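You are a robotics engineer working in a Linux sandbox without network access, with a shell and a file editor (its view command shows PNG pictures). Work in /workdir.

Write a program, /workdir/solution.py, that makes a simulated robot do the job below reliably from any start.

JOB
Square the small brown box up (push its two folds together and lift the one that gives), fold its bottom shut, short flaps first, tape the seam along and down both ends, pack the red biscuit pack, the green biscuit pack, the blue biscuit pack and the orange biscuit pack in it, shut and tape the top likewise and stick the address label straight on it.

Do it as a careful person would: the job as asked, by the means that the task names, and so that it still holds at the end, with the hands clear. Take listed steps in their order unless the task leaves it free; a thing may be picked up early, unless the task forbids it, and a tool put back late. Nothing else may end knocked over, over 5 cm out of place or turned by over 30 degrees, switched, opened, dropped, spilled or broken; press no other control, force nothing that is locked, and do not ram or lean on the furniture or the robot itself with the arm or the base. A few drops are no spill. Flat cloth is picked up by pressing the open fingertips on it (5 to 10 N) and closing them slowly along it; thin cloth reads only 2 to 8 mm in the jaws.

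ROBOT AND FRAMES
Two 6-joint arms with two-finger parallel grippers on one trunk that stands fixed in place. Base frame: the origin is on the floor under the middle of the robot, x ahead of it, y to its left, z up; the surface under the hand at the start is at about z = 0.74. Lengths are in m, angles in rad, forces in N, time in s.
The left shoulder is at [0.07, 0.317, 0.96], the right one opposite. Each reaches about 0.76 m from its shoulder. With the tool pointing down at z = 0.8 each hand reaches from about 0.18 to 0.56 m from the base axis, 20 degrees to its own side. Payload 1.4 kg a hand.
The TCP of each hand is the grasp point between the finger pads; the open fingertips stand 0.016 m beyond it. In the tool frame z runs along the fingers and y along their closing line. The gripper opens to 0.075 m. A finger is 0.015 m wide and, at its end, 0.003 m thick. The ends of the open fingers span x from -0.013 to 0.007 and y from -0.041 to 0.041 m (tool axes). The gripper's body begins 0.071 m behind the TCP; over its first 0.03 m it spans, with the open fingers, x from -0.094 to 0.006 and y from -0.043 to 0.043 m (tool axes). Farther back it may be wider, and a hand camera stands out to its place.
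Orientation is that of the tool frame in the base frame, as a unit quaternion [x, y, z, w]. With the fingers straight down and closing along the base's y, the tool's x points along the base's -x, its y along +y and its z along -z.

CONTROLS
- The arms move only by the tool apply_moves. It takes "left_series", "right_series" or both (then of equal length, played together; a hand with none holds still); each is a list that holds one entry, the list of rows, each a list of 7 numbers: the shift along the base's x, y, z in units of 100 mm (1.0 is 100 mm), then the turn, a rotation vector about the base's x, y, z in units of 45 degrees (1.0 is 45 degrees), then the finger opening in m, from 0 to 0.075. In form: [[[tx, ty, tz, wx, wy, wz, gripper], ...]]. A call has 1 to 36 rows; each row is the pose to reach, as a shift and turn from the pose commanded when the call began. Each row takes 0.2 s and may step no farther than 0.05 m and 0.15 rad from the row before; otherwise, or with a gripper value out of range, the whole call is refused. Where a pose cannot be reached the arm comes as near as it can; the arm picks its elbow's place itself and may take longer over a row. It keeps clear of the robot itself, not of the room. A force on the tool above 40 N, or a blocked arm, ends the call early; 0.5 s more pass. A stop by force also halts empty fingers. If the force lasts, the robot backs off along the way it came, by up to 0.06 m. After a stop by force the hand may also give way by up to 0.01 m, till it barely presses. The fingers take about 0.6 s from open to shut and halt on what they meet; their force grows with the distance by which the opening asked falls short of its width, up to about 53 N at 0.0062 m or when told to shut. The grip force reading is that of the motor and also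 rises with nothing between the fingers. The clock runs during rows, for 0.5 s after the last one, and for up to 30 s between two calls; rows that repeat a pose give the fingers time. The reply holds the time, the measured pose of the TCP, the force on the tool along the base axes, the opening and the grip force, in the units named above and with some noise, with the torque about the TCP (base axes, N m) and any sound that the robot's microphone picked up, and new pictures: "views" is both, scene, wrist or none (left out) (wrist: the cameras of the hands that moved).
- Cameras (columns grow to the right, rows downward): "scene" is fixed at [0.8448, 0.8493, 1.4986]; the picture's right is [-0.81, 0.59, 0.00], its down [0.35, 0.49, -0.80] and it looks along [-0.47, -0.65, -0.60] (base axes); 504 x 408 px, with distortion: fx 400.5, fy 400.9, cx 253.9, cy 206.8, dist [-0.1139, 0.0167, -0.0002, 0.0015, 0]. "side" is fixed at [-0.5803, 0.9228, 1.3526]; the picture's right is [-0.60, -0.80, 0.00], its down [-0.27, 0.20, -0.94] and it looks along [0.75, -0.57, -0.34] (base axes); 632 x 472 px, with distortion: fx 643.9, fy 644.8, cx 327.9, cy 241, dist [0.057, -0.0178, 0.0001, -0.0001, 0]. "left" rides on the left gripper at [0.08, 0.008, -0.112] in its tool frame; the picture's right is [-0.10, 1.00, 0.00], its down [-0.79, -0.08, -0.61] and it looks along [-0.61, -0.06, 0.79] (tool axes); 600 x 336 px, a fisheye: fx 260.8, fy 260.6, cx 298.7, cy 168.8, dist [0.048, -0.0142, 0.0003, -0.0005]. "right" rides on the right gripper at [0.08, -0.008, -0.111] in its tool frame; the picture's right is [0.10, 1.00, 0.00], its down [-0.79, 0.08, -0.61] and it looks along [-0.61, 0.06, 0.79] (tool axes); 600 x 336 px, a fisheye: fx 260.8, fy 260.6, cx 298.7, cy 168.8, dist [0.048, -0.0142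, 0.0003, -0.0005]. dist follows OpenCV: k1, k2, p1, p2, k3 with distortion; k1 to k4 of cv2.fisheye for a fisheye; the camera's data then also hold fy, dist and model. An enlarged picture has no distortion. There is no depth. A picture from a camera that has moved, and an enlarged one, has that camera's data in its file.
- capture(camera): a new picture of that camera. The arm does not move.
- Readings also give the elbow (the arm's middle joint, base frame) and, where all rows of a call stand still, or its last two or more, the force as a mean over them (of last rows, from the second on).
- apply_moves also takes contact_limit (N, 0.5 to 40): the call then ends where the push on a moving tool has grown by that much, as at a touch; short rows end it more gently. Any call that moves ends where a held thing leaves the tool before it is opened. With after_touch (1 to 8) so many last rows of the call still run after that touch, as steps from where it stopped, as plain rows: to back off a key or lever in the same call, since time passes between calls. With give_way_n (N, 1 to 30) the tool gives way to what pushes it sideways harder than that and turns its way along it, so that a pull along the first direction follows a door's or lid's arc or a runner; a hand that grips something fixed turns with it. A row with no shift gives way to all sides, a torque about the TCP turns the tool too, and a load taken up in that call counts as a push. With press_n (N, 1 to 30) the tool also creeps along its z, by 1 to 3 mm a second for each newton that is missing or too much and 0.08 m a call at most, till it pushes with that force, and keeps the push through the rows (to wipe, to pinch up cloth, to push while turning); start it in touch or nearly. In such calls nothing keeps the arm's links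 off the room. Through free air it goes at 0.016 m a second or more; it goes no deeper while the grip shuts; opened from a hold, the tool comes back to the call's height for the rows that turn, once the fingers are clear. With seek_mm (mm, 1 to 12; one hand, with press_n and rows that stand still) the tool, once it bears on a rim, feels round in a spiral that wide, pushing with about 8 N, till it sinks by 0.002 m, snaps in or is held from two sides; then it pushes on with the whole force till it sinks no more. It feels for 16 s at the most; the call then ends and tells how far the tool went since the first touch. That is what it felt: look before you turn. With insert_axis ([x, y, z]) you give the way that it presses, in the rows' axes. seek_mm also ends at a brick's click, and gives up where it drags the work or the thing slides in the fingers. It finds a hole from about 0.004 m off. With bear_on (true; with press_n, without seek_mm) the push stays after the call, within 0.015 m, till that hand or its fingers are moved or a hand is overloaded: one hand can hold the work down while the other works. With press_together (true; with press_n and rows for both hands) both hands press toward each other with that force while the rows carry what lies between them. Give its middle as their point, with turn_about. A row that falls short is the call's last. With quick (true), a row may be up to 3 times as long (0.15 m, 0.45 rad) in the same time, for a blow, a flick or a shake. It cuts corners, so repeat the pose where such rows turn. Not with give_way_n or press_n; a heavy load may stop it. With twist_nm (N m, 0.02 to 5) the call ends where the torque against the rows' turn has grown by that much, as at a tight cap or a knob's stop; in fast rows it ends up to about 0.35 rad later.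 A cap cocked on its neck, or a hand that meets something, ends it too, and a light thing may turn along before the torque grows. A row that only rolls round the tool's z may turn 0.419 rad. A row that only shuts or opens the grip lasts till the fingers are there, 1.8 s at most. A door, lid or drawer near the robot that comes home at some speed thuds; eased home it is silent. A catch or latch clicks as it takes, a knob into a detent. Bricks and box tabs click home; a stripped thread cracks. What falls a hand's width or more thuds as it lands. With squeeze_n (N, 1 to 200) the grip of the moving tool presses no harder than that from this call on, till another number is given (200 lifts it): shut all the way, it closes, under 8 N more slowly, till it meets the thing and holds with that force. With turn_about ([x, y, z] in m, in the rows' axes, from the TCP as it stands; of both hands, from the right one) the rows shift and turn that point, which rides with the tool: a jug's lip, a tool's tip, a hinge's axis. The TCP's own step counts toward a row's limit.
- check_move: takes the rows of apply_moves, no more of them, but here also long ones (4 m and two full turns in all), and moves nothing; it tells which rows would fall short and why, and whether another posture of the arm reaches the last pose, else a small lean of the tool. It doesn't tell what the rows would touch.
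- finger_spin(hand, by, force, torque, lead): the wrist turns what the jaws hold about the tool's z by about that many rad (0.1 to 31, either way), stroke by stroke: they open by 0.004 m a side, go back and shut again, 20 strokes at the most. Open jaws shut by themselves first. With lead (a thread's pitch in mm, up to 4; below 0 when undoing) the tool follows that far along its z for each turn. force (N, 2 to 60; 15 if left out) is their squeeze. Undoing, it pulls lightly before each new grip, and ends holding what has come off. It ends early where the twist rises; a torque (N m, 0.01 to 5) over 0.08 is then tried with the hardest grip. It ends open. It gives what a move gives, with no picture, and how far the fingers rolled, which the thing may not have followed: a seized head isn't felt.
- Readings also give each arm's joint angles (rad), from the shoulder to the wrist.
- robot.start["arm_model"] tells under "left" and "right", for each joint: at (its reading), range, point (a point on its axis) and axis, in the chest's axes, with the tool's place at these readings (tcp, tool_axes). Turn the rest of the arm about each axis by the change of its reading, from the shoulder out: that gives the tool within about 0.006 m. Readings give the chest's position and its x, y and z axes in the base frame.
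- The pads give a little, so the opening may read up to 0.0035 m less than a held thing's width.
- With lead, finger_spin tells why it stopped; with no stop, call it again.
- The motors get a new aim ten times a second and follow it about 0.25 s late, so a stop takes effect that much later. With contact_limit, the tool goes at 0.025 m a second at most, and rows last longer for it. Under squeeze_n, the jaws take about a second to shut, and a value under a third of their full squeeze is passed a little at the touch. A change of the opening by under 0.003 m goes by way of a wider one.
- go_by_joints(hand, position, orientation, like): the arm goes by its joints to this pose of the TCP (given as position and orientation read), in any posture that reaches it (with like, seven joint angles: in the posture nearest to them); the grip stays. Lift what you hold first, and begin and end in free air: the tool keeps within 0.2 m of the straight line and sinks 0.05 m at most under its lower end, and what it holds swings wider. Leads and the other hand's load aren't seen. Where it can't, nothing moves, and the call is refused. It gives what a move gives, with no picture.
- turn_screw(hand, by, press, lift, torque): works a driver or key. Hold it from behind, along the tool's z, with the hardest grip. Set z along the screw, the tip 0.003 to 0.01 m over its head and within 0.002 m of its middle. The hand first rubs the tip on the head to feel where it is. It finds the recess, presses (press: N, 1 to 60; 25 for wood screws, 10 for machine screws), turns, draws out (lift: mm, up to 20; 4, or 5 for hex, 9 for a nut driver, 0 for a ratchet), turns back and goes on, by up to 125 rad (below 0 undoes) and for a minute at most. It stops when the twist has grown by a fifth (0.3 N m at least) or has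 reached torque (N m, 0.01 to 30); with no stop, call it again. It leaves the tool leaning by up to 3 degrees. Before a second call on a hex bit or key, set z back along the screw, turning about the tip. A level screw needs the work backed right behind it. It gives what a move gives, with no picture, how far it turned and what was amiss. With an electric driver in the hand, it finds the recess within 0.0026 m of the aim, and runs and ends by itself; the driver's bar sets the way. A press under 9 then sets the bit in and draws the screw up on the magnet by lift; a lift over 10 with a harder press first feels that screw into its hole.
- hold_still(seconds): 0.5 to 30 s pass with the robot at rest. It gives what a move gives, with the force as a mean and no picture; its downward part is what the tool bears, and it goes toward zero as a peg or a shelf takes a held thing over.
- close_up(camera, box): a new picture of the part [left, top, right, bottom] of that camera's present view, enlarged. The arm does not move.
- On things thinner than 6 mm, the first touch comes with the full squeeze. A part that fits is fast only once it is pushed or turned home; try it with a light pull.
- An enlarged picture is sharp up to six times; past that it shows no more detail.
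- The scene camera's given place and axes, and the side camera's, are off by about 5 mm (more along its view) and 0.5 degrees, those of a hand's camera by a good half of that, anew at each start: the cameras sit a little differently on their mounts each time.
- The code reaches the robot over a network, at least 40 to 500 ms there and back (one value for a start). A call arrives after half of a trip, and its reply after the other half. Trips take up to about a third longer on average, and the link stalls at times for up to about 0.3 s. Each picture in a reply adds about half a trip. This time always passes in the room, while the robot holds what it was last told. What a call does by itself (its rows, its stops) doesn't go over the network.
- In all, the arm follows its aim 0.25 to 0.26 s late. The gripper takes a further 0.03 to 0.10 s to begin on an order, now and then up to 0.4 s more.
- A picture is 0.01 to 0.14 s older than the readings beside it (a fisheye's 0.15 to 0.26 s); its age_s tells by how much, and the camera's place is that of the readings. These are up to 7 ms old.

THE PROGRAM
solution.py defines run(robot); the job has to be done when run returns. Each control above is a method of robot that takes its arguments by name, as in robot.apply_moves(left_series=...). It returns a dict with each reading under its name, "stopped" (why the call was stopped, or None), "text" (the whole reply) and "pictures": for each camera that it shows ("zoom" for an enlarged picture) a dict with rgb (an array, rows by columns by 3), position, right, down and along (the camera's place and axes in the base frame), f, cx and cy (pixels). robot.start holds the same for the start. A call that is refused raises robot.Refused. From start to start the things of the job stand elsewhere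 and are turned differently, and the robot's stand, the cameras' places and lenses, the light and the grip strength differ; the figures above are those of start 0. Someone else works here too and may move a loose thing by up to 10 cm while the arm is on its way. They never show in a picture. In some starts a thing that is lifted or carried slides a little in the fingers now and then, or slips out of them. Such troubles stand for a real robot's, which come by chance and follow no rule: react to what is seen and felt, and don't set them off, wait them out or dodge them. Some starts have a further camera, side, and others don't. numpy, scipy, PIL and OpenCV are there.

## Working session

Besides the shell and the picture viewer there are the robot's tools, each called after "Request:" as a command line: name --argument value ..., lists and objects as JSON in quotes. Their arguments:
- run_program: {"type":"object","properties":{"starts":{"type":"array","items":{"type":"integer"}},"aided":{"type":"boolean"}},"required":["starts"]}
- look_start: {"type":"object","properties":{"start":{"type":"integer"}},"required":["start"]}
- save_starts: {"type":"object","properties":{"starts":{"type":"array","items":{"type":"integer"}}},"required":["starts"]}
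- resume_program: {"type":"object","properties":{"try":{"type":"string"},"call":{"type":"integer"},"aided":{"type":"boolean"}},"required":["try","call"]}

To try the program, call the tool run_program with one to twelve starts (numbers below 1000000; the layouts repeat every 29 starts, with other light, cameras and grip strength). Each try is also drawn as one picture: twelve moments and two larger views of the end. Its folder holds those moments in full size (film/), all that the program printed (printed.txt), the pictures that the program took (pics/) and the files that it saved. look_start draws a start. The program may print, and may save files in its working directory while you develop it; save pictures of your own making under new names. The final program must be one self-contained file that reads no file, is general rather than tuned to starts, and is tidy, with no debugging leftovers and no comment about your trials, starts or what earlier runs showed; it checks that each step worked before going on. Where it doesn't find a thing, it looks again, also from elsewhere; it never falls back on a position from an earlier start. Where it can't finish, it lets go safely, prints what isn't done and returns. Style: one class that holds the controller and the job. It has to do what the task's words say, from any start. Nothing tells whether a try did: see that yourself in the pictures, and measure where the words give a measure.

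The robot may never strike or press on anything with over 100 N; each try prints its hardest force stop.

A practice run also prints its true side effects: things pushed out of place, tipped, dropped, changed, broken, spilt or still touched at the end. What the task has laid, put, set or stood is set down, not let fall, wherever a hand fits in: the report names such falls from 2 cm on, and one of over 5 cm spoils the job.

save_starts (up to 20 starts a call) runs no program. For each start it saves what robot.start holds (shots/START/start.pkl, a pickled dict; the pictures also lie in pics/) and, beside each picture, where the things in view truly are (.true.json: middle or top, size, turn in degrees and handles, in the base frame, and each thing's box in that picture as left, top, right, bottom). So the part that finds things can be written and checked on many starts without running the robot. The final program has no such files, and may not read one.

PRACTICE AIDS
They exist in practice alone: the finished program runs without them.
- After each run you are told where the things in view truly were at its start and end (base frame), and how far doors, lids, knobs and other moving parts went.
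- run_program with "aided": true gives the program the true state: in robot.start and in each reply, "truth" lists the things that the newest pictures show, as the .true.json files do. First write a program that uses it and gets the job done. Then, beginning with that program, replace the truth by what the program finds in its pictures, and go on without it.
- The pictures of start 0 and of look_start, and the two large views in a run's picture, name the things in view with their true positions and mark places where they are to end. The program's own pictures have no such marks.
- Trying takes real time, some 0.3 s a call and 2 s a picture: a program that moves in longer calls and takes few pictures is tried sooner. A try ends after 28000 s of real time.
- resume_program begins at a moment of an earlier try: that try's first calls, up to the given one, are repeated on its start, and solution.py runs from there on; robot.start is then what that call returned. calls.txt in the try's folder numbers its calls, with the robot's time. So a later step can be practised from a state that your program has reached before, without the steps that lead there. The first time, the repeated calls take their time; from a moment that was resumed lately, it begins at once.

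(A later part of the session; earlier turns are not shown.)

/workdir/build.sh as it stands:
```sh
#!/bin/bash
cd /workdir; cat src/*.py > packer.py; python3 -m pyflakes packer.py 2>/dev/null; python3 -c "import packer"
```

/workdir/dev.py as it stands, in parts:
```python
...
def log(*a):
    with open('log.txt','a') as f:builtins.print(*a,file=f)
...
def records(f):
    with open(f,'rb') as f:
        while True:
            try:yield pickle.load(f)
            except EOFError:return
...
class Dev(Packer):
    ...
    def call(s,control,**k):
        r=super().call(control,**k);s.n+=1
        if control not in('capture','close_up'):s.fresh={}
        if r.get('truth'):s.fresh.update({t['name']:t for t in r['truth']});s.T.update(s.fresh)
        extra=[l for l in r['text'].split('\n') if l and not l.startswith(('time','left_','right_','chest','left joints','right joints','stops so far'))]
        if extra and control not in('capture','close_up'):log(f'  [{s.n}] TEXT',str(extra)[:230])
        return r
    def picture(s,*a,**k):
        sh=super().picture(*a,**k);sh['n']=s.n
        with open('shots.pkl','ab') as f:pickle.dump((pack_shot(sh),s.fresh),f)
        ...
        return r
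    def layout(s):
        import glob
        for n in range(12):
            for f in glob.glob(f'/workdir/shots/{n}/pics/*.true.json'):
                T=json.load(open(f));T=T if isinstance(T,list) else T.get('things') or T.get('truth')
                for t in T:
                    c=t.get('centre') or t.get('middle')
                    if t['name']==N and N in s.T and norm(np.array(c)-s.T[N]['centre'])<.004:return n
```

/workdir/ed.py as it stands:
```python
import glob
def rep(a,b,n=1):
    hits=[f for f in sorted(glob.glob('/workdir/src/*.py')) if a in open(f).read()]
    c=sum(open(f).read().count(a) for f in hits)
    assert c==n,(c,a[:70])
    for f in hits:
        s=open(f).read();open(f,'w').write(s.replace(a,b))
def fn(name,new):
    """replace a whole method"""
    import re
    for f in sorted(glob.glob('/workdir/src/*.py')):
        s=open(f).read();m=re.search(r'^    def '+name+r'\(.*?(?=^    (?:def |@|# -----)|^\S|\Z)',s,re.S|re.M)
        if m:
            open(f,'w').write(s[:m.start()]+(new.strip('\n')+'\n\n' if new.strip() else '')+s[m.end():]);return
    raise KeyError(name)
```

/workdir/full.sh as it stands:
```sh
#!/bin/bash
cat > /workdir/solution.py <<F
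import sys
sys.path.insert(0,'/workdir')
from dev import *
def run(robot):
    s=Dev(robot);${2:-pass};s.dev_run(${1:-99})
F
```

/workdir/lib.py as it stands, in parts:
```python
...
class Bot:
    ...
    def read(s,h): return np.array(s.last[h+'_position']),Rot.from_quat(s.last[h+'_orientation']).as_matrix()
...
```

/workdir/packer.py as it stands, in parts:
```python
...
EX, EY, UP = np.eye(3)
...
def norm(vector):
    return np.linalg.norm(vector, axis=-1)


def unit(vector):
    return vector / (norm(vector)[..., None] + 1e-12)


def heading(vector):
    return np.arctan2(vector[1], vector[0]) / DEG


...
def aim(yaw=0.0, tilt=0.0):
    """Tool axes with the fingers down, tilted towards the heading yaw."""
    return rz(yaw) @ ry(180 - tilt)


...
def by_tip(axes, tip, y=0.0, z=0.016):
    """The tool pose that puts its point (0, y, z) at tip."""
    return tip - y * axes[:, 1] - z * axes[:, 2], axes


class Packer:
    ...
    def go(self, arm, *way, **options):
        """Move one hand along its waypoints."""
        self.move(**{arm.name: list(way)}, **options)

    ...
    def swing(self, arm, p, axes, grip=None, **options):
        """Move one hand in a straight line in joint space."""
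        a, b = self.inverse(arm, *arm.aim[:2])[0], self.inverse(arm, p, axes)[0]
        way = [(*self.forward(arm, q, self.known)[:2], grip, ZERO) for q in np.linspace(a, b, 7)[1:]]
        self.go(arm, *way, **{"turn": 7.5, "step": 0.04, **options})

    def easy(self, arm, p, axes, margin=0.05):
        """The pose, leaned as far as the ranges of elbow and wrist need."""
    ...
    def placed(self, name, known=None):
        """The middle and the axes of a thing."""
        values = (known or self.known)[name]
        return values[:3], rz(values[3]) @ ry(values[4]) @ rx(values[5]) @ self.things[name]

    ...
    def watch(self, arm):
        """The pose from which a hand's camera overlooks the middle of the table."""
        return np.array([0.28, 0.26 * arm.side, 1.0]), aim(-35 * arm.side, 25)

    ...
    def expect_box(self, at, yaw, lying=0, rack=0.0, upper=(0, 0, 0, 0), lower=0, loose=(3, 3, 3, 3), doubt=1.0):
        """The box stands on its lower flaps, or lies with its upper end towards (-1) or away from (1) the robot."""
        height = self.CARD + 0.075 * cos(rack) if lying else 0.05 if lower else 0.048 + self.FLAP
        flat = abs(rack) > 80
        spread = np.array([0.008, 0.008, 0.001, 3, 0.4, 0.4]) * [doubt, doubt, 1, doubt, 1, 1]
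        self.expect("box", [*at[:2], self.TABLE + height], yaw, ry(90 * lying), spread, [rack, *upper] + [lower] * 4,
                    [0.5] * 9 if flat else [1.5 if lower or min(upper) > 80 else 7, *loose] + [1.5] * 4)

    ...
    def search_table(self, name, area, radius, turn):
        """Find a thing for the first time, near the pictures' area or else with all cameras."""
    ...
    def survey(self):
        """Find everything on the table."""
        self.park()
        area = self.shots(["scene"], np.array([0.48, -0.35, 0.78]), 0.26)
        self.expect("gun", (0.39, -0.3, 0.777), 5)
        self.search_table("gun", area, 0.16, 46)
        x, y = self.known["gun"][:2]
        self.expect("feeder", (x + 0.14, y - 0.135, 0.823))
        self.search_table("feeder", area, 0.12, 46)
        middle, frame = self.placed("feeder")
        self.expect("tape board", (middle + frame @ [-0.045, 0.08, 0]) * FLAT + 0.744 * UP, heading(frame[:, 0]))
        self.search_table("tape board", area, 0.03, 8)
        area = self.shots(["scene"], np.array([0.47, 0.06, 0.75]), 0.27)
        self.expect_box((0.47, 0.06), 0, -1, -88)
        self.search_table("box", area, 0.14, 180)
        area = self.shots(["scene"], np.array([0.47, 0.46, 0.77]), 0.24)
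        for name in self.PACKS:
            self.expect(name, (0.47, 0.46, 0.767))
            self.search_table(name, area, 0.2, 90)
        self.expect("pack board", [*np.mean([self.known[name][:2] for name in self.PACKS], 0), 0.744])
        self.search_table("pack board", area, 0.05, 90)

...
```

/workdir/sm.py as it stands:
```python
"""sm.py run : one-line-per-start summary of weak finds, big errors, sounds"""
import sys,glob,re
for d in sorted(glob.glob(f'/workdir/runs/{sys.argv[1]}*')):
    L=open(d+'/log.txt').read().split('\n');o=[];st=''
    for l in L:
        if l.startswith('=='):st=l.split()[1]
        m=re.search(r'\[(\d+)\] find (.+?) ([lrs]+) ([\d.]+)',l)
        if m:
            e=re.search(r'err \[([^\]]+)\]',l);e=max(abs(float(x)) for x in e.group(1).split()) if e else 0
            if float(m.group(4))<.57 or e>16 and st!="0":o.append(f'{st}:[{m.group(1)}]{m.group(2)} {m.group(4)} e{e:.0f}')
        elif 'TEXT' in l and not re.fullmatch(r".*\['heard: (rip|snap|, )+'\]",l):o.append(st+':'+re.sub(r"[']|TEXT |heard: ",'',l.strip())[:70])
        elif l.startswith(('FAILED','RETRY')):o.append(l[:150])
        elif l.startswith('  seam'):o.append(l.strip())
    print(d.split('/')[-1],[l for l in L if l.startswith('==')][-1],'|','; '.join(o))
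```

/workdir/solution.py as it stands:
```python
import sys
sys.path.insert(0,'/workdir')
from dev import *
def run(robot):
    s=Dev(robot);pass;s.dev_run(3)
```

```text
truly, parts that move: small brown box right bottom flap turns from 90 (shut) to 0 (open) degrees: -0 at the start, -0 to -0 on the way, 0 at the end; small brown box back bottom flap turns from 90 (shut) to 0 (open) degrees: 0 at the start, 0 to 0 on the way, 0 at the end; small brown box back wall turns from 90 (shut) to 0 (open) degrees: 178 at the start, 45 to 178 on the way, 87.9 at the end; small brown box back top flap turns from 90 (shut) to 0 (open) degrees: 0 at the start, 0 to 0 on the way, 0 at the end; small brown box left bottom flap turns from 90 (shut) to 0 (open) degrees: 0 at the start, 0 to 0 on the way, 0 at the end; small brown box front bottom flap turns from 90 (shut) to 0 (open) degrees: 0 at the start, 0 to 0.1 on the way, 0.1 at the end; small brown box left wall turns from 90 (shut) to 0 (open) degrees: 2 at the start, 2 to 135 on the way, 92.1 at the end; small brown box front top flap turns from 90 (shut) to 0 (open) degrees: 0 at the start, 0 to 0.1 on the way, 0.1 at the end

start 36: the program ran to its end; ended at 176 s after 98 calls; force stops 0; side effects: none; picture: runs/072_start36/film.png
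truly, at the start (base frame, m): small brown box middle [0.491, 0.137, 0.742], turned -119.0 degrees; red biscuit pack middle [0.379, 0.447, 0.767], turned 50.0 degrees; small brown box inside top [0.454, 0.157, 0.818], turned -119.0 degrees; green biscuit pack middle [0.457, 0.39, 0.767], turned 53.0 degrees; blue biscuit pack middle [0.464, 0.563, 0.767], turned 56.0 degrees; orange biscuit pack middle [0.541, 0.507, 0.767], turned 59.0 degrees; address label middle [0.496, -0.378, 0.823], turned -88.0 degrees; tape board middle [0.449, -0.299, 0.744], turned -88.0 degrees; label feeder middle [0.522, -0.377, 0.785], turned -88.0 degrees; red tape gun middle [0.445, -0.217, 0.777], turned 7.0 degrees; pack board middle [0.46, 0.477, 0.744], turned -36.0 degrees; small brown box right top flap middle [0.472, -0.065, 0.744], turned to -0.0 degrees (shut 90.0, open 0.0); small brown box right wall middle [0.4, -0.025, 0.744], turned to 2.0 degrees (shut 90.0, open 0.0); small brown box back top flap middle [0.493, -0.036, 0.751], turned to 0.0 degrees (shut 90.0, open 0.0); small brown box right bottom flap middle [0.329, 0.016, 0.744], turned to -0.0 degrees (shut 90.0, open 0.0); small brown box back wall middle [0.418, 0.006, 0.751], turned to 178.0 degrees (shut 90.0, open 0.0)
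truly, at the end (base frame, m): small brown box middle [0.363, 0.032, 0.864], turned -89.0 degrees; red biscuit pack middle [0.379, 0.447, 0.767], turned 50.0 degrees; small brown box inside top [0.44, 0.034, 0.906], turned -89.0 degrees; green biscuit pack middle [0.457, 0.39, 0.767], turned 53.0 degrees; blue biscuit pack middle [0.464, 0.563, 0.767], turned 56.0 degrees; orange biscuit pack middle [0.541, 0.507, 0.767], turned 59.0 degrees; address label middle [0.496, -0.378, 0.823], turned -88.0 degrees; small brown box right wall middle [0.442, -0.076, 0.864], turned to 91.8 degrees (shut 90.0, open 0.0); small brown box left wall middle [0.437, 0.148, 0.864], turned to 91.8 degrees (shut 90.0, open 0.0); small brown box right bottom flap middle [0.442, -0.076, 0.946], turned to 0.0 degrees (shut 90.0, open 0.0); small brown box left bottom flap middle [0.437, 0.148, 0.946], turned to 0.0 degrees (shut 90.0, open 0.0); small brown box right top flap middle [0.442, -0.076, 0.782], turned to 0.0 degrees (shut 90.0, open 0.0); small brown box left top flap middle [0.437, 0.147, 0.782], turned to 1.3 degrees (shut 90.0, open 0.0); red tape gun middle [0.445, -0.217, 0.777], turned 7.0 degrees; small brown box back wall middle [0.516, 0.04, 0.864], turned to 88.2 degrees (shut 90.0, open 0.0); small brown box back bottom flap middle [0.516, 0.04, 0.95], turned to 0.0 degrees (shut 90.0, open 0.0)
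truly, parts that move: small brown box right top flap turns from 90 (shut) to 0 (open) degrees: -0 at the start, -0 to -0 on the way, 0 at the end; small brown box right wall turns from 90 (shut) to 0 (open) degrees: 2 at the start, 2 to 135 on the way, 91.8 at the end; small brown box back top flap turns from 90 (shut) to 0 (open) degrees: 0 at the start, 0 to 0 on the way, 0 at the end; small brown box right bottom flap turns from 90 (shut) to 0 (open) degrees: -0 at the start, -0 to -0 on the way, 0 at the end; small brown box back wall turns from 90 (shut) to 0 (open) degrees: 178 at the start, 45 to 178 on the way, 88.2 at the end; small brown box left bottom flap turns from 90 (shut) to 0 (open) degrees: 0 at the start, 0 to 0 on the way, 0 at the end; small brown box front bottom flap turns from 90 (shut) to 0 (open) degrees: 0 at the start, 0 to 0.2 on the way, 0.2 at the end; small brown box left wall turns from 90 (shut) to 0 (open) degrees: 2 at the start, 2 to 135 on the way, 91.8 at the end

start 7: the program ran to its end; ended at 184 s after 98 calls; force stops 0; side effects: none; picture: runs/072_start7/film.png
truly, at the start (base frame, m): small brown box middle [0.491, 0.137, 0.742], turned -119.0 degrees; red biscuit pack middle [0.379, 0.447, 0.767], turned 50.0 degrees; small brown box inside top [0.454, 0.157, 0.818], turned -119.0 degrees; green biscuit pack middle [0.457, 0.39, 0.767], turned 53.0 degrees; blue biscuit pack middle [0.464, 0.563, 0.767], turned 56.0 degrees; orange biscuit pack middle [0.541, 0.507, 0.767], turned 59.0 degrees; address label middle [0.496, -0.378, 0.823], turned -88.0 degrees; small brown box right bottom flap middle [0.329, 0.016, 0.744], turned to -0.0 degrees (shut 90.0, open 0.0); small brown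 box back bottom flap middle [0.342, 0.048, 0.751], turned to 0.0 degrees (shut 90.0, open 0.0); small brown box back wall middle [0.418, 0.006, 0.751], turned to 178.0 degrees (shut 90.0, open 0.0); small brown box back top flap middle [0.493, -0.036, 0.751], turned to 0.0 degrees (shut 90.0, open 0.0); small brown box front bottom flap middle [0.416, 0.179, 0.742], turned to 0.0 degrees (shut 90.0, open 0.0); red tape gun middle [0.445, -0.217, 0.777], turned 7.0 degrees; small brown box left bottom flap middle [0.436, 0.208, 0.748], turned to 0.0 degrees (shut 90.0, open 0.0); small brown box left wall middle [0.508, 0.167, 0.748], turned to 2.0 degrees (shut 90.0, open 0.0); small brown box front top flap middle [0.566, 0.094, 0.742], turned to 0.0 degrees (shut 90.0, open 0.0)
truly, at the end (base frame, m): small brown box middle [0.357, 0.023, 0.864], turned -92.0 degrees; red biscuit pack middle [0.379, 0.447, 0.767], turned 50.0 degrees; small brown box inside top [0.434, 0.02, 0.906], turned -92.0 degrees; green biscuit pack middle [0.457, 0.39, 0.767], turned 53.0 degrees; blue biscuit pack middle [0.464, 0.563, 0.767], turned 56.0 degrees; orange biscuit pack middle [0.541, 0.507, 0.767], turned 59.0 degrees; address label middle [0.496, -0.378, 0.823], turned -88.0 degrees; small brown box left wall middle [0.437, 0.137, 0.864], turned to 93.2 degrees (shut 90.0, open 0.0); small brown box right wall middle [0.43, -0.087, 0.864], turned to 93.2 degrees (shut 90.0, open 0.0); small brown box right bottom flap middle [0.43, -0.087, 0.946], turned to 0.0 degrees (shut 90.0, open 0.0); small brown box left bottom flap middle [0.437, 0.137, 0.946], turned to 0.0 degrees (shut 90.0, open 0.0); small brown box right top flap middle [0.43, -0.087, 0.782], turned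 to 0.0 degrees (shut 90.0, open 0.0); small brown box left top flap middle [0.437, 0.136, 0.782], turned to 1.3 degrees (shut 90.0, open 0.0); red tape gun middle [0.445, -0.217, 0.777], turned 7.0 degrees; small brown box back wall middle [0.51, 0.027, 0.864], turned to 86.8 degrees (shut 90.0, open 0.0); small brown box back bottom flap middle [0.51, 0.027, 0.95], turned to 0.0 degrees (shut 90.0, open 0.0)
truly, parts that move: small brown box right bottom flap turns from 90 (shut) to 0 (open) degrees: -0 at the start, -0 to -0 on the way, 0 at the end; small brown box back bottom flap turns from 90 (shut) to 0 (open) degrees: 0 at the start, 0 to 0 on the way, 0 at the end; small brown box back wall turns from 90 (shut) to 0 (open) degrees: 178 at the start, 45 to 178 on the way, 86.8 at the end; small brown box back top flap turns from 90 (shut) to 0 (open) degrees: 0 at the start, 0 to 0 on the way, 0 at the end; small brown box front bottom flap turns from 90 (shut) to 0 (open) degrees: 0 at the start, 0 to 0.2 on the way, 0.2 at the end; small brown box left bottom flap turns from 90 (shut) to 0 (open) degrees: 0 at the start, 0 to 0 on the way, 0 at the end; small brown box left wall turns from 90 (shut) to 0 (open) degrees: 2 at the start, 2 to 135 on the way, 93.2 at the end; small brown box front top flap turns from 90 (shut) to 0 (open) degrees: 0 at the start, 0 to 0.1 on the way, 0 at the end

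start 13: the program ran to its end; ended at 186 s after 107 calls; force stops 0; side effects: none; picture: runs/072_start13/film.png
truly, at the start (base frame, m): small brown box middle [0.474, 0.022, 0.742], turned -159.0 degrees; red biscuit pack middle [0.37, 0.426, 0.767], turned -93.0 degrees; small brown box inside top [0.459, 0.061, 0.818], turned -159.0 degrees; green biscuit pack middle [0.274, 0.423, 0.767], turned -90.0 degrees; blue biscuit pack middle [0.374, 0.282, 0.767], turned -87.0 degrees; orange biscuit pack middle [0.278, 0.279, 0.767], turned -84.0 degrees; address label middle [0.469, -0.481, 0.823], turned -88.0 degrees; red tape gun middle [0.415, -0.321, 0.777], turned 7.0 degrees; tape board middle [0.42, -0.403, 0.744], turned -88.0 degrees; pack board middle [0.324, 0.353, 0.744], turned -178.0 degrees; label feeder middle [0.495, -0.48, 0.785], turned -88.0 degrees; small brown box back bottom flap middle [0.303, 0.049, 0.751], turned to 0.0 degrees (shut 90.0, open 0.0); small brown box front bottom flap middle [0.443, 0.102, 0.742], turned to 0.0 degrees (shut 90.0, open 0.0); small brown box right bottom flap middle [0.272, 0.032, 0.744], turned to -0.0 degrees (shut 90.0, open 0.0); small brown box left bottom flap middle [0.477, 0.111, 0.748], turned to 0.0 degrees (shut 90.0, open 0.0); small brown box right top flap middle [0.331, -0.121, 0.744], turned to -0.0 degrees (shut 90.0, open 0.0)
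truly, at the end (base frame, m): small brown box middle [0.353, 0.004, 0.864], turned -91.0 degrees; red biscuit pack middle [0.37, 0.426, 0.767], turned -93.0 degrees; small brown box inside top [0.429, 0.002, 0.906], turned -91.0 degrees; green biscuit pack middle [0.274, 0.423, 0.767], turned -90.0 degrees; blue biscuit pack middle [0.373, 0.285, 0.767], turned -86.0 degrees; orange biscuit pack middle [0.278, 0.279, 0.767], turned -84.0 degrees; address label middle [0.469, -0.481, 0.823], turned -88.0 degrees; small brown box left wall middle [0.431, 0.12, 0.864], turned to 94.4 degrees (shut 90.0, open 0.0); small brown box right wall middle [0.428, -0.104, 0.864], turned to 94.4 degrees (shut 90.0, open 0.0); small brown box right bottom flap middle [0.427, -0.104, 0.946], turned to 0.0 degrees (shut 90.0, open 0.0); small brown box left bottom flap middle [0.431, 0.12, 0.946], turned to 0.3 degrees (shut 90.0, open 0.0); small brown box left top flap middle [0.431, 0.119, 0.782], turned to 1.1 degrees (shut 90.0, open 0.0); small brown box right top flap middle [0.427, -0.104, 0.782], turned to 0.0 degrees (shut 90.0, open 0.0); small brown box back wall middle [0.506, 0.013, 0.864], turned to 85.6 degrees (shut 90.0, open 0.0); small brown box front bottom flap middle [0.353, 0.004, 0.95], turned to 0.1 degrees (shut 90.0, open 0.0); small brown box back bottom flap middle [0.506, 0.013, 0.95], turned to 0.0 degrees (shut 90.0, open 0.0)
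truly, parts that move: small brown box back bottom flap turns from 90 (shut) to 0 (open) degrees: 0 at the start, 0 to 0 on the way, 0 at the end; small brown box front bottom flap turns from 90 (shut) to 0 (open) degrees: 0 at the start, -0.1 to 0.1 on the way, 0.1 at the end; small brown box right bottom flap turns from 90 (shut) to 0 (open) degrees: -0 at the start, -0 to -0 on the way, 0 at the end; small brown box left bottom flap turns from 90 (shut) to 0 (open) degrees: 0 at the start, 0 to 0.4 on the way, 0.3 at the end; small brown box right top flap turns from 90 (shut) to 0 (open) degrees: -0 at the start, -0 to -0 on the way, 0 at the end; small brown box back top flap turns from 90 (shut) to 0 (open) degrees: 0 at the start, 0 to 0.5 on the way, 0.4 at the end; small brown box right wall turns from 90 (shut) to 0 (open) degrees: 2 at the start, 2 to 135 on the way, 94.4 at the end; small brown box back wall turns from 90 (shut) to 0 (open) degrees: 178 at the start, 45 to 178 on the way, 85.6 at the end

start 15: the program ran to its end; ended at 330 s after 140 calls; force stops 0; side effects: none; picture: runs/072_start15/film.png
truly, at the start (base frame, m): small brown box middle [0.413, 0.281, 0.742], turned -5.0 degrees; red biscuit pack middle [0.358, 0.598, 0.767], turned 0.0 degrees; small brown box inside top [0.41, 0.239, 0.818], turned -5.0 degrees; green biscuit pack middle [0.366, 0.502, 0.767], turned 3.0 degrees; blue biscuit pack middle [0.501, 0.61, 0.767], turned 6.0 degrees; orange biscuit pack middle [0.51, 0.515, 0.767], turned 9.0 degrees; address label middle [0.519, -0.382, 0.823], turned -86.0 degrees; small brown box left bottom flap middle [0.371, 0.202, 0.748], turned to 0.0 degrees (shut 90.0, open 0.0); small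 brown box front bottom flap middle [0.406, 0.195, 0.742], turned to 0.0 degrees (shut 90.0, open 0.0); small brown box left wall middle [0.378, 0.284, 0.748], turned to 2.0 degrees (shut 90.0, open 0.0); small brown box back bottom flap middle [0.555, 0.183, 0.751], turned to 0.0 degrees (shut 90.0, open 0.0); red tape gun middle [0.463, -0.223, 0.777], turned 9.0 degrees; pack board middle [0.434, 0.556, 0.744], turned -85.0 degrees; small brown box left top flap middle [0.385, 0.366, 0.748], turned to 0.0 degrees (shut 90.0, open 0.0); small brown box front top flap middle [0.421, 0.367, 0.742], turned to 0.0 degrees (shut 90.0, open 0.0); small brown box back wall middle [0.563, 0.269, 0.751], turned to 178.0 degrees (shut 90.0, open 0.0)
truly, at the end (base frame, m): small brown box middle [0.35, 0.032, 0.864], turned -90.0 degrees; red biscuit pack middle [0.358, 0.598, 0.767], turned 0.0 degrees; small brown box inside top [0.427, 0.033, 0.906], turned -90.0 degrees; green biscuit pack middle [0.366, 0.502, 0.767], turned 3.0 degrees; blue biscuit pack middle [0.501, 0.61, 0.767], turned 6.0 degrees; orange biscuit pack middle [0.51, 0.515, 0.767], turned 9.0 degrees; address label middle [0.519, -0.382, 0.823], turned -86.0 degrees; small brown box right wall middle [0.428, -0.076, 0.864], turned to 92.0 degrees (shut 90.0, open 0.0); small brown box left wall middle [0.426, 0.148, 0.864], turned to 92.0 degrees (shut 90.0, open 0.0); small brown box left bottom flap middle [0.426, 0.148, 0.946], turned to 0.0 degrees (shut 90.0, open 0.0); small brown box right bottom flap middle [0.427, -0.076, 0.946], turned to 0.1 degrees (shut 90.0, open 0.0); small brown box right top flap middle [0.427, -0.076, 0.782], turned to 0.0 degrees (shut 90.0, open 0.0); small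 brown box left top flap middle [0.426, 0.147, 0.782], turned to 1.3 degrees (shut 90.0, open 0.0); red tape gun middle [0.463, -0.223, 0.777], turned 9.0 degrees; small brown box back wall middle [0.503, 0.039, 0.864], turned to 88.0 degrees (shut 90.0, open 0.0); small brown box back bottom flap middle [0.503, 0.039, 0.95], turned to 0.4 degrees (shut 90.0, open 0.0)
truly, parts that move: small brown box left bottom flap turns from 90 (shut) to 0 (open) degrees: 0 at the start, 0 to 0 on the way, 0 at the end; small brown box front bottom flap turns from 90 (shut) to 0 (open) degrees: 0 at the start, 0 to 0.4 on the way, 0.4 at the end; small brown box left wall turns from 90 (shut) to 0 (open) degrees: 2 at the start, 2 to 135 on the way, 92 at the end; small brown box back bottom flap turns from 90 (shut) to 0 (open) degrees: 0 at the start, 0 to 0.5 on the way, 0.4 at the end; small brown box left top flap turns from 90 (shut) to 0 (open) degrees: 0 at the start, 0 to 4.2 on the way, 1.3 at the end; small brown box front top flap turns from 90 (shut) to 0 (open) degrees: 0 at the start, 0 to 0.1 on the way, 0 at the end; small brown box back wall turns from 90 (shut) to 0 (open) degrees: 178 at the start, 45 to 178 on the way, 88 at the end; small brown box back top flap turns from 90 (shut) to 0 (open) degrees: 0 at the start, 0 to 0 on the way, 0 at the end

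start 44: the program ran to its end; ended at 297 s after 135 calls; force stops 0; side effects: none; picture: runs/072_start44/film.png
truly, at the start (base frame, m): small brown box middle [0.413, 0.281, 0.742], turned -5.0 degrees; red biscuit pack middle [0.358, 0.598, 0.767], turned 0.0 degrees; small brown box inside top [0.41, 0.239, 0.818], turned -5.0 degrees; green biscuit pack middle [0.366, 0.502, 0.767], turned 3.0 degrees; blue biscuit pack middle [0.501, 0.61, 0.767], turned 6.0 degrees; orange biscuit pack middle [0.51, 0.515, 0.767], turned 9.0 degrees; address label middle [0.519, -0.382, 0.823], turned -86.0 degrees; small brown box left bottom flap middle [0.371, 0.202, 0.748], turned to 0.0 degrees (shut 90.0, open 0.0); small brown box front bottom flap middle [0.406, 0.195, 0.742], turned to 0.0 degrees (shut 90.0, open 0.0); red tape gun middle [0.463, -0.223, 0.777], turned 9.0 degrees; small brown box left wall middle [0.378, 0.284, 0.748], turned to 2.0 degrees (shut 90.0, open 0.0); pack board middle [0.434, 0.556, 0.744], turned -85.0 degrees; small brown box left top flap middle [0.385, 0.366, 0.748], turned to 0.0 degrees (shut 90.0, open 0.0); small brown box back bottom flap middle [0.555, 0.183, 0.751], turned to 0.0 degrees (shut 90.0, open 0.0); small brown box front top flap middle [0.421, 0.367, 0.742], turned to 0.0 degrees (shut 90.0, open 0.0); tape board middle [0.469, -0.305, 0.744], turned -86.0 degrees
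truly, at the end (base frame, m): small brown box middle [0.361, 0.024, 0.864], turned -90.0 degrees; red biscuit pack middle [0.358, 0.598, 0.767], turned 0.0 degrees; small brown box inside top [0.437, 0.024, 0.906], turned -90.0 degrees; green biscuit pack middle [0.366, 0.502, 0.767], turned 3.0 degrees; blue biscuit pack middle [0.501, 0.61, 0.767], turned 6.0 degrees; orange biscuit pack middle [0.51, 0.515, 0.767], turned 9.0 degrees; address label middle [0.519, -0.382, 0.823], turned -86.0 degrees; small brown box right wall middle [0.438, -0.085, 0.864], turned to 92.0 degrees (shut 90.0, open 0.0); small brown box left wall middle [0.437, 0.139, 0.864], turned to 92.0 degrees (shut 90.0, open 0.0); small brown box right bottom flap middle [0.438, -0.085, 0.946], turned to 0.0 degrees (shut 90.0, open 0.0); small brown box left bottom flap middle [0.437, 0.139, 0.946], turned to 0.0 degrees (shut 90.0, open 0.0); small brown box right top flap middle [0.438, -0.085, 0.782], turned to 0.0 degrees (shut 90.0, open 0.0); small brown box left top flap middle [0.437, 0.138, 0.782], turned to 1.3 degrees (shut 90.0, open 0.0); red tape gun middle [0.463, -0.223, 0.777], turned 9.0 degrees; small brown box back wall middle [0.514, 0.03, 0.864], turned to 88.0 degrees (shut 90.0, open 0.0); small brown box back bottom flap middle [0.514, 0.03, 0.95], turned to 0.4 degrees (shut 90.0, open 0.0)
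truly, parts that move: small brown box left bottom flap turns from 90 (shut) to 0 (open) degrees: 0 at the start, 0 to 0 on the way, 0 at the end; small brown box front bottom flap turns from 90 (shut) to 0 (open) degrees: 0 at the start, 0 to 0.1 on the way, 0.1 at the end; small brown box left wall turns from 90 (shut) to 0 (open) degrees: 2 at the start, 2 to 135 on the way, 92 at the end; small brown box left top flap turns from 90 (shut) to 0 (open) degrees: 0 at the start, 0 to 4.1 on the way, 1.3 at the end; small brown box back bottom flap turns from 90 (shut) to 0 (open) degrees: 0 at the start, 0 to 0.5 on the way, 0.4 at the end; small brown box front top flap turns from 90 (shut) to 0 (open) degrees: 0 at the start, 0 to 0.1 on the way, 0.1 at the end; small brown box back wall turns from 90 (shut) to 0 (open) degrees: 178 at the start, 45 to 178 on the way, 88 at the end; small brown box back top flap turns from 90 (shut) to 0 (open) degrees: 0 at the start, 0 to 0 on the way, 0 at the end

start 42: the program ran to its end; ended at 188 s after 112 calls; force stops 0; side effects: none; picture: runs/072_start42/film.png
truly, at the start (base frame, m): small brown box middle [0.474, 0.022, 0.742], turned -159.0 degrees; red biscuit pack middle [0.37, 0.426, 0.767], turned -93.0 degrees; small brown box inside top [0.459, 0.061, 0.818], turned -159.0 degrees; green biscuit pack middle [0.274, 0.423, 0.767], turned -90.0 degrees; blue biscuit pack middle [0.375, 0.282, 0.767], turned -87.0 degrees; orange biscuit pack middle [0.279, 0.279, 0.767], turned -84.0 degrees; address label middle [0.468, -0.481, 0.823], turned -88.0 degrees; pack board middle [0.324, 0.353, 0.744], turned -178.0 degrees; red tape gun middle [0.415, -0.321, 0.777], turned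 7.0 degrees; tape board middle [0.42, -0.403, 0.744], turned -88.0 degrees; small brown box back bottom flap middle [0.303, 0.049, 0.751], turned to 0.0 degrees (shut 90.0, open 0.0); label feeder middle [0.494, -0.48, 0.785], turned -88.0 degrees; small brown box front bottom flap middle [0.443, 0.102, 0.742], turned to 0.0 degrees (shut 90.0, open 0.0); small brown box left bottom flap middle [0.477, 0.111, 0.748], turned to 0.0 degrees (shut 90.0, open 0.0); small brown box right bottom flap middle [0.272, 0.032, 0.744], turned to -0.0 degrees (shut 90.0, open 0.0); small brown box back wall middle [0.334, -0.032, 0.751], turned to 178.0 degrees (shut 90.0, open 0.0)
truly, at the end (base frame, m): small brown box middle [0.344, 0.003, 0.864], turned -93.0 degrees; red biscuit pack middle [0.37, 0.426, 0.767], turned -93.0 degrees; small brown box inside top [0.421, -0.001, 0.906], turned -93.0 degrees; green biscuit pack middle [0.274, 0.423, 0.767], turned -90.0 degrees; blue biscuit pack middle [0.374, 0.284, 0.767], turned -86.0 degrees; orange biscuit pack middle [0.279, 0.279, 0.767], turned -84.0 degrees; address label middle [0.468, -0.481, 0.823], turned -88.0 degrees; small brown box right wall middle [0.416, -0.107, 0.864], turned to 94.3 degrees (shut 90.0, open 0.0); small brown box left wall middle [0.426, 0.116, 0.864], turned to 94.3 degrees (shut 90.0, open 0.0); small brown box right bottom flap middle [0.416, -0.107, 0.946], turned to 0.0 degrees (shut 90.0, open 0.0); small brown box left bottom flap middle [0.426, 0.116, 0.946], turned to 0.2 degrees (shut 90.0, open 0.0); small brown box left top flap middle [0.426, 0.116, 0.782], turned to 1.2 degrees (shut 90.0, open 0.0); small brown box right top flap middle [0.416, -0.107, 0.782], turned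 to 0.0 degrees (shut 90.0, open 0.0); small brown box back wall middle [0.498, 0.007, 0.864], turned to 85.7 degrees (shut 90.0, open 0.0); small brown box back bottom flap middle [0.498, 0.007, 0.95], turned to 0.0 degrees (shut 90.0, open 0.0); small brown box front bottom flap middle [0.344, 0.003, 0.95], turned to 0.2 degrees (shut 90.0, open 0.0)
truly, parts that move: small brown box back bottom flap turns from 90 (shut) to 0 (open) degrees: 0 at the start, 0 to 0 on the way, 0 at the end; small brown box front bottom flap turns from 90 (shut) to 0 (open) degrees: 0 at the start, -0.1 to 0.2 on the way, 0.2 at the end; small brown box left bottom flap turns from 90 (shut) to 0 (open) degrees: 0 at the start, 0 to 0.4 on the way, 0.2 at the end; small brown box right bottom flap turns from 90 (shut) to 0 (open) degrees: -0 at the start, -0 to 0.1 on the way, 0 at the end; small brown box back wall turns from 90 (shut) to 0 (open) degrees: 178 at the start, 45 to 178 on the way, 85.7 at the end; small brown box right top flap turns from 90 (shut) to 0 (open) degrees: -0 at the start, -0 to -0 on the way, 0 at the end; small brown box back top flap turns from 90 (shut) to 0 (open) degrees: 0 at the start, 0 to 0.5 on the way, 0.4 at the end; small brown box right wall turns from 90 (shut) to 0 (open) degrees: 2 at the start, 2 to 135 on the way, 94.3 at the end

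start 73: the program ran to its end; ended at 249 s after 135 calls; force stops 0; side effects: none; picture: runs/072_start73/film.png
truly, at the start (base frame, m): small brown box middle [0.413, 0.281, 0.742], turned -5.0 degrees; red biscuit pack middle [0.358, 0.598, 0.767], turned 0.0 degrees; small brown box inside top [0.41, 0.239, 0.818], turned -5.0 degrees; green biscuit pack middle [0.366, 0.502, 0.767], turned 3.0 degrees; blue biscuit pack middle [0.501, 0.61, 0.767], turned 6.0 degrees; orange biscuit pack middle [0.51, 0.515, 0.767], turned 9.0 degrees; address label middle [0.519, -0.382, 0.823], turned -86.0 degrees; small brown box left bottom flap middle [0.371, 0.202, 0.748], turned to 0.0 degrees (shut 90.0, open 0.0); small brown box front bottom flap middle [0.406, 0.195, 0.742], turned to 0.0 degrees (shut 90.0, open 0.0); small brown box left wall middle [0.378, 0.284, 0.748], turned to 2.0 degrees (shut 90.0, open 0.0); red tape gun middle [0.463, -0.223, 0.777], turned 9.0 degrees; small brown box back bottom flap middle [0.555, 0.183, 0.751], turned to 0.0 degrees (shut 90.0, open 0.0); pack board middle [0.434, 0.556, 0.744], turned -85.0 degrees; small brown box left top flap middle [0.385, 0.366, 0.748], turned to 0.0 degrees (shut 90.0, open 0.0); small brown box front top flap middle [0.421, 0.367, 0.742], turned to 0.0 degrees (shut 90.0, open 0.0); tape board middle [0.469, -0.305, 0.744], turned -86.0 degrees
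truly, at the end (base frame, m): small brown box middle [0.344, 0.027, 0.864], turned -90.0 degrees; red biscuit pack middle [0.358, 0.598, 0.767], turned 0.0 degrees; green biscuit pack middle [0.366, 0.502, 0.767], turned 3.0 degrees; blue biscuit pack middle [0.501, 0.61, 0.767], turned 6.0 degrees; orange biscuit pack middle [0.51, 0.515, 0.767], turned 9.0 degrees; address label middle [0.519, -0.382, 0.823], turned -86.0 degrees; small brown box right wall middle [0.421, -0.082, 0.864], turned to 92.5 degrees (shut 90.0, open 0.0); small brown box left wall middle [0.421, 0.142, 0.864], turned to 92.5 degrees (shut 90.0, open 0.0); small brown box right bottom flap middle [0.421, -0.082, 0.946], turned to 0.0 degrees (shut 90.0, open 0.0); small brown box left bottom flap middle [0.421, 0.142, 0.946], turned to 0.0 degrees (shut 90.0, open 0.0); small brown box right top flap middle [0.421, -0.082, 0.782], turned to 0.0 degrees (shut 90.0, open 0.0); small brown box left top flap middle [0.421, 0.141, 0.782], turned to 1.3 degrees (shut 90.0, open 0.0); red tape gun middle [0.463, -0.223, 0.777], turned 9.0 degrees; small brown box back wall middle [0.498, 0.033, 0.864], turned to 87.5 degrees (shut 90.0, open 0.0); small brown box back bottom flap middle [0.498, 0.033, 0.95], turned to 0.4 degrees (shut 90.0, open 0.0); small brown box front bottom flap middle [0.344, 0.027, 0.95], turned to 0.2 degrees (shut 90.0, open 0.0)
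truly, parts that move: small brown box left bottom flap turns from 90 (shut) to 0 (open) degrees: 0 at the start, 0 to 0 on the way, 0 at the end; small brown box front bottom flap turns from 90 (shut) to 0 (open) degrees: 0 at the start, 0 to 0.2 on the way, 0.2 at the end; small brown box left wall turns from 90 (shut) to 0 (open) degrees: 2 at the start, 2 to 135 on the way, 92.5 at the end; small brown box back bottom flap turns from 90 (shut) to 0 (open) degrees: 0 at the start, 0 to 0.5 on the way, 0.4 at the end; small brown box left top flap turns from 90 (shut) to 0 (open) degrees: 0 at the start, 0 to 4.3 on the way, 1.3 at the end; small brown box front top flap turns from 90 (shut) to 0 (open) degrees: 0 at the start, 0 to 0.1 on the way, 0 at the end; small brown box back wall turns from 90 (shut) to 0 (open) degrees: 178 at the start, 45 to 178 on the way, 87.5 at the end; small brown box back top flap turns from 90 (shut) to 0 (open) degrees: 0 at the start, 0 to 0 on the way, 0 at the end

start 63: the program ran to its end; ended at 170 s after 98 calls; force stops 0; side effects: none; picture: runs/072_start63/film.png
truly, at the start (base frame, m): small brown box middle [0.484, 0.071, 0.742], turned -90.0 degrees; red biscuit pack middle [0.591, 0.376, 0.767], turned -167.0 degrees; small brown box inside top [0.442, 0.071, 0.818], turned -90.0 degrees; green biscuit pack middle [0.562, 0.468, 0.767], turned -164.0 degrees; blue biscuit pack middle [0.454, 0.332, 0.767], turned -161.0 degrees; orange biscuit pack middle [0.425, 0.423, 0.767], turned -158.0 degrees; address label middle [0.55, -0.439, 0.823], turned -93.0 degrees; tape board middle [0.509, -0.357, 0.744], turned -93.0 degrees; red tape gun middle [0.511, -0.275, 0.777], turned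 2.0 degrees; label feeder middle [0.576, -0.441, 0.785], turned -93.0 degrees; small brown box right bottom flap middle [0.403, -0.115, 0.744], turned to -0.0 degrees (shut 90.0, open 0.0); small brown box back bottom flap middle [0.399, -0.08, 0.751], turned to 0.0 degrees (shut 90.0, open 0.0); pack board middle [0.508, 0.4, 0.744], turned 108.0 degrees; small brown box back wall middle [0.485, -0.079, 0.751], turned to 178.0 degrees (shut 90.0, open 0.0)
truly, at the end (base frame, m): small brown box middle [0.356, 0.024, 0.864], turned -91.0 degrees; red biscuit pack middle [0.591, 0.376, 0.767], turned -167.0 degrees; small brown box inside top [0.433, 0.023, 0.906], turned -91.0 degrees; green biscuit pack middle [0.562, 0.468, 0.767], turned -164.0 degrees; blue biscuit pack middle [0.454, 0.332, 0.767], turned -161.0 degrees; orange biscuit pack middle [0.425, 0.423, 0.767], turned -158.0 degrees; address label middle [0.55, -0.439, 0.823], turned -93.0 degrees; small brown box right wall middle [0.432, -0.084, 0.864], turned to 94.1 degrees (shut 90.0, open 0.0); small brown box left wall middle [0.435, 0.14, 0.864], turned to 94.1 degrees (shut 90.0, open 0.0); small brown box right bottom flap middle [0.431, -0.083, 0.946], turned to 0.0 degrees (shut 90.0, open 0.0); small brown box left bottom flap middle [0.435, 0.14, 0.946], turned to 0.0 degrees (shut 90.0, open 0.0); small brown box left top flap middle [0.435, 0.139, 0.782], turned to 1.3 degrees (shut 90.0, open 0.0); small brown box right top flap middle [0.431, -0.084, 0.782], turned to 0.0 degrees (shut 90.0, open 0.0); small brown box back wall middle [0.51, 0.033, 0.864], turned to 85.9 degrees (shut 90.0, open 0.0); small brown box front bottom flap middle [0.356, 0.024, 0.95], turned to 0.2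 degrees (shut 90.0, open 0.0); small brown box back bottom flap middle [0.51, 0.033, 0.95], turned to 0.0 degrees (shut 90.0, open 0.0)
truly, parts that move: small brown box right bottom flap turns from 90 (shut) to 0 (open) degrees: -0 at the start, -0 to -0 on the way, 0 at the end; small brown box back bottom flap turns from 90 (shut) to 0 (open) degrees: 0 at the start, 0 to 0 on the way, 0 at the end; small brown box back wall turns from 90 (shut) to 0 (open) degrees: 178 at the start, 45 to 178 on the way, 85.9 at the end; small brown box left bottom flap turns from 90 (shut) to 0 (open) degrees: 0 at the start, 0 to 0 on the way, 0 at the end; small brown box front bottom flap turns from 90 (shut) to 0 (open) degrees: 0 at the start, 0 to 0.2 on the way, 0.2 at the end; small brown box left wall turns from 90 (shut) to 0 (open) degrees: 2 at the start, 2 to 135 on the way, 94.1 at the end; small brown box left top flap turns from 90 (shut) to 0 (open) degrees: 0 at the start, 0 to 4.2 on the way, 1.3 at the end; small brown box front top flap turns from 90 (shut) to 0 (open) degrees: 0 at the start, 0 to 0.1 on the way, 0 at the end

start 34: the program ran to its end; ended at 170 s after 98 calls; force stops 0; side effects: none; picture: runs/072_start34/film.png
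truly, at the start (base frame, m): small brown box middle [0.484, 0.071, 0.742], turned -90.0 degrees; red biscuit pack middle [0.591, 0.376, 0.767], turned -167.0 degrees; small brown box inside top [0.442, 0.071, 0.818], turned -90.0 degrees; green biscuit pack middle [0.562, 0.468, 0.767], turned -164.0 degrees; blue biscuit pack middle [0.454, 0.332, 0.767], turned -161.0 degrees; orange biscuit pack middle [0.425, 0.423, 0.767], turned -158.0 degrees; address label middle [0.55, -0.439, 0.823], turned -93.0 degrees; tape board middle [0.509, -0.357, 0.744], turned -93.0 degrees; red tape gun middle [0.511, -0.275, 0.777], turned 2.0 degrees; label feeder middle [0.576, -0.441, 0.785], turned -93.0 degrees; small brown box right bottom flap middle [0.403, -0.115, 0.744], turned to -0.0 degrees (shut 90.0, open 0.0); small brown box back bottom flap middle [0.399, -0.08, 0.751], turned to 0.0 degrees (shut 90.0, open 0.0); pack board middle [0.508, 0.4, 0.744], turned 108.0 degrees; small brown box back wall middle [0.485, -0.079, 0.751], turned to 178.0 degrees (shut 90.0, open 0.0); small brown box right top flap middle [0.568, -0.114, 0.744], turned to -0.0 degrees (shut 90.0, open 0.0)
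truly, at the end (base frame, m): small brown box middle [0.355, 0.021, 0.864], turned -91.0 degrees; red biscuit pack middle [0.591, 0.376, 0.767], turned -167.0 degrees; small brown box inside top [0.432, 0.019, 0.906], turned -91.0 degrees; green biscuit pack middle [0.562, 0.468, 0.767], turned -164.0 degrees; blue biscuit pack middle [0.454, 0.332, 0.767], turned -161.0 degrees; orange biscuit pack middle [0.425, 0.423, 0.767], turned -158.0 degrees; address label middle [0.55, -0.439, 0.823], turned -93.0 degrees; small brown box right wall middle [0.43, -0.087, 0.864], turned to 93.8 degrees (shut 90.0, open 0.0); small brown box left wall middle [0.434, 0.136, 0.864], turned to 93.8 degrees (shut 90.0, open 0.0); small brown box right bottom flap middle [0.43, -0.087, 0.946], turned to 0.0 degrees (shut 90.0, open 0.0); small brown box left bottom flap middle [0.434, 0.136, 0.946], turned to 0.0 degrees (shut 90.0, open 0.0); small brown box left top flap middle [0.434, 0.135, 0.782], turned to 1.2 degrees (shut 90.0, open 0.0); small brown box right top flap middle [0.43, -0.087, 0.782], turned to 0.0 degrees (shut 90.0, open 0.0); small brown box back wall middle [0.509, 0.028, 0.864], turned to 86.2 degrees (shut 90.0, open 0.0); small brown box back bottom flap middle [0.509, 0.028, 0.95], turned to 0.0 degrees (shut 90.0, open 0.0); small brown box front bottom flap middle [0.355, 0.021, 0.95], turned to 0.1 degrees (shut 90.0, open 0.0)
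truly, parts that move: small brown box right bottom flap turns from 90 (shut) to 0 (open) degrees: -0 at the start, -0 to -0 on the way, 0 at the end; small brown box back bottom flap turns from 90 (shut) to 0 (open) degrees: 0 at the start, 0 to 0 on the way, 0 at the end; small brown box back wall turns from 90 (shut) to 0 (open) degrees: 178 at the start, 45 to 178 on the way, 86.2 at the end; small brown box right top flap turns from 90 (shut) to 0 (open) degrees: -0 at the start, -0 to -0 on the way, 0 at the end; small brown box left bottom flap turns from 90 (shut) to 0 (open) degrees: 0 at the start, 0 to 0 on the way, 0 at the end; small brown box front bottom flap turns from 90 (shut) to 0 (open) degrees: 0 at the start, 0 to 0.1 on the way, 0.1 at the end; small brown box left wall turns from 90 (shut) to 0 (open) degrees: 2 at the start, 2 to 135 on the way, 93.8 at the end; small brown box left top flap turns from 90 (shut) to 0 (open) degrees: 0 at the start, 0 to 3.7 on the way, 1.2 at the end
```

```bash
cd /workdir; for r in runs/072_start*; do echo -n "${r:9} "; sed -n '/^== 1 /,/^== 2 /p' $r/log.txt | grep -E "find box .* 7[5-9][0-9]\] ypr|RETRY" | sed -E 's/.*at \[([0-9]+) .*rack (-?[0-9]+).* th ([0-9]+).*/\1:\2(\3)/; s/RETRY.*/X/' | tr '\n' ' '; echo; done; python3 sm.py 072 | cut -c1-400; sed -n '/^== 1 /,/^== 2 /p' runs/072_start15/log.txt | cut -c1-125; grep drag runs/072_start15/moves.txt | head -4
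```

```text
start13 352:-89(2) 354:-79(11) 
start15 370:-89(2) 370:-82(10) 
start34 407:-88(2) 407:-82(9) 
start35 383:-89(2) 384:-81(11) 
start36 354:-88(2) 355:-80(10) 
start42 353:-88(2) 354:-88(2) 356:-77(13) 
start44 363:-88(2) 364:-80(11) 
start62 388:-88(2) 388:-80(11) 
start63 401:-89(2) 401:-82(9) 
start65 359:-88(2) 361:-78(12) 
start7 351:-88(2) 353:-80(11) 
start73 378:-89(2) 378:-82(10) 
072_start13 == end call 107 t=185 | 
072_start15 == end call 140 t=327 | 0:[6]box 0.00 e0
072_start34 == end call 98 t=169 | 
072_start35 == end call 112 t=214 | 
072_start36 == end call 98 t=175 | 
072_start42 == end call 112 t=188 | 
072_start44 == end call 135 t=295 | 0:[6]box 0.00 e0
072_start62 == end call 98 t=185 | 
072_start63 == end call 98 t=169 | 
072_start65 == end call 107 t=197 | 
072_start7 == end call 98 t=183 | 
072_start73 == end call 135 t=249 | 0:[6]box 0.00 e0
== 1 square the box up call 53 t=155
  [58] find box slr 0.83 1s at [492 267 747] ypr [85 0 0] rack -87 up [-0 -0 -0 0] | err [4 -8 0] yaw -0.5 th 2 Bb=0 Bt=0 Fb=
  [68] find box slr 0.84 1s at [376 137 746] ypr [84 -0 0] rack -87 up [-0 0 -0 0] | err [2 -8 -0] yaw -0.3 th 2 Bb=0 Bt=0 Fb
  [77] find box slr 0.91 1s at [386 137 746] ypr [33 -0 0] rack -88 up [0 -0 -0 0] | err [2 -9 -0] yaw -0.4 th 2 Bb=0 Bt=0 Fb
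  [82] find box slr 0.89 1s at [386 136 746] ypr [33 0 0] rack -88 up [-0 -0 -0 0] | err [2 -9 -0] yaw -0.5 th 2 Bb=0 Bt=0 Fb
  [91] find box slr 0.83 1s at [379 79 746] ypr [-7 -0 -0] rack -88 up [-0 -0 0 0] | err [3 -7 0] yaw -0.3 th 2 Bb=0 Bt=0 Fb=
  [100] find box slr 0.88 1s at [372 86 746] ypr [1 -0 -0] rack -88 up [0 0 0 0] | err [1 -7 -0] yaw -0.1 th 2 Bb=0 Bt=0 Fb=0
  [110] find box slr 0.88 1s at [370 101 763] ypr [2 -0 -2] rack -89 up [0 -0 -0 0] | err [1 -6 6] yaw -0.3 th 2 Bb=0 Bt=0 Fb
  [115] find box slr 0.82 1s at [370 101 765] ypr [2 0 1] rack -82 up [-0 0 0 -0] | err [0 -7 7] yaw -0.4 th 10 Bb=0 Bt=0 Lb=
  [126] find box slr 0.85 1s at [371 105 818] ypr [1 0 0] rack -5 up [-2 -0 0 -1] | err [1 -5 -0] yaw -0.6 th 85 Bb=0 Bt=0 Lb
== 2 stand it on end call 126 t=297
[60] drag:865 L [494 270 809] e[3 -1 1] 1° w0 F[-11 -1 0]
[61] drag:866 L [489 268 768] e[-2 -3 9] 1° w0 F[3 1 7]
[62] drag:867 L [371 140 768] e[2 -5 9] 2° w0 F[5 3 6]
[63] drag:868 L [370 143 820] e[1 -1 3] 1° w0 F[-1 -1 -2]
```

```bash
cd /workdir && cat > /tmp/e.py <<'E'
from ed import *
rep('''np.array([0.47, 0.06, 0.75]), 0.27)
        self.expect_box((0.47, 0.06), 0, -1, -88)
        self.search_table("box", area, 0.14, 180)''','''np.array([0.47, 0.1, 0.75]), 0.31)
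        self.expect_box((0.47, 0.1), 0, -1, -88)
        self.search_table("box", area, 0.18, 180)''')
E
PYTHONPATH=.:$PYTHONPATH python3 /tmp/e.py && ./build.sh
python3 - <<'E'
import re
s=open('/workdir/dev.py').read()
i=s.index('    def layout(s):')
s=s[:i]+'''    def layout(s):
        import glob
        for f in glob.glob('/workdir/runs/069*/ckpt.pkl')+glob.glob('/workdir/runs/071*/ckpt.pkl'):
            T=next(records(f))['T']
            if N in T and N in s.T and norm(np.array(T[N]['centre'])-s.T[N]['centre'])<.004:return int(f.split('start')[1].split('/')[0])%29
    stuck=None;corner=False
    def fold_shorts(s):
        if s.corner:
            s.corner=False;m,F=s.placed('gun');hub=m+F@[.131,.028,.025];sh=np.array([s.known['feeder'][0]-.058-m[0],0,0]);log('  injected corner',sh)
            at=lambda k,up,f=0:(*s.easy(s.right,*by_tip(aim(heading(hub-[.06,-.3,0]),20),hub+k*sh+up*UP)),0,f*(.7*unit(sh)-UP))
            s.swing(s.right,*at(0,.09)[:3]);s.go(s.right,at(0,.02),at(0,0),at(0,-.003,8),at(1,-.003,8),at(1,0),at(1,.09),step=.01);s.swing(s.right,*s.watch(s.right))
        super().fold_shorts()
'''
s=s.replace('''file=g)
        return r
    def layout''','''file=g)
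        if s.stuck and s.stuck[0]==s.stage and force==s.stuck[1] and along>s.stuck[2]:s.stuck=None;raise RuntimeError('injected stuck')
        return r
    def layout''')
open('/workdir/dev.py','w').write(s)
E
./full.sh 99 "n=s.layout();log('layout',n);s.stuck={2:(5,(0,-6.5),.125),12:(13,(0,-6.5),0),14:(5,(6,0),-1),16:(13,(-6,0),0),6:(13,(0,-6.5),.15)}.get(n);s.corner=n==17;s.limit=7"; cat solution.py; python3 -c "import dev"
```

```text
import sys
sys.path.insert(0,'/workdir')
from dev import *
def run(robot):
    s=Dev(robot);n=s.layout();log('layout',n);s.stuck={2:(5,(0,-6.5),.125),12:(13,(0,-6.5),0),14:(5,(6,0),-1),16:(13,(-6,0),0),6:(13,(0,-6.5),.15)}.get(n);s.corner=n==17;s.limit=7;s.dev_run(99)
```

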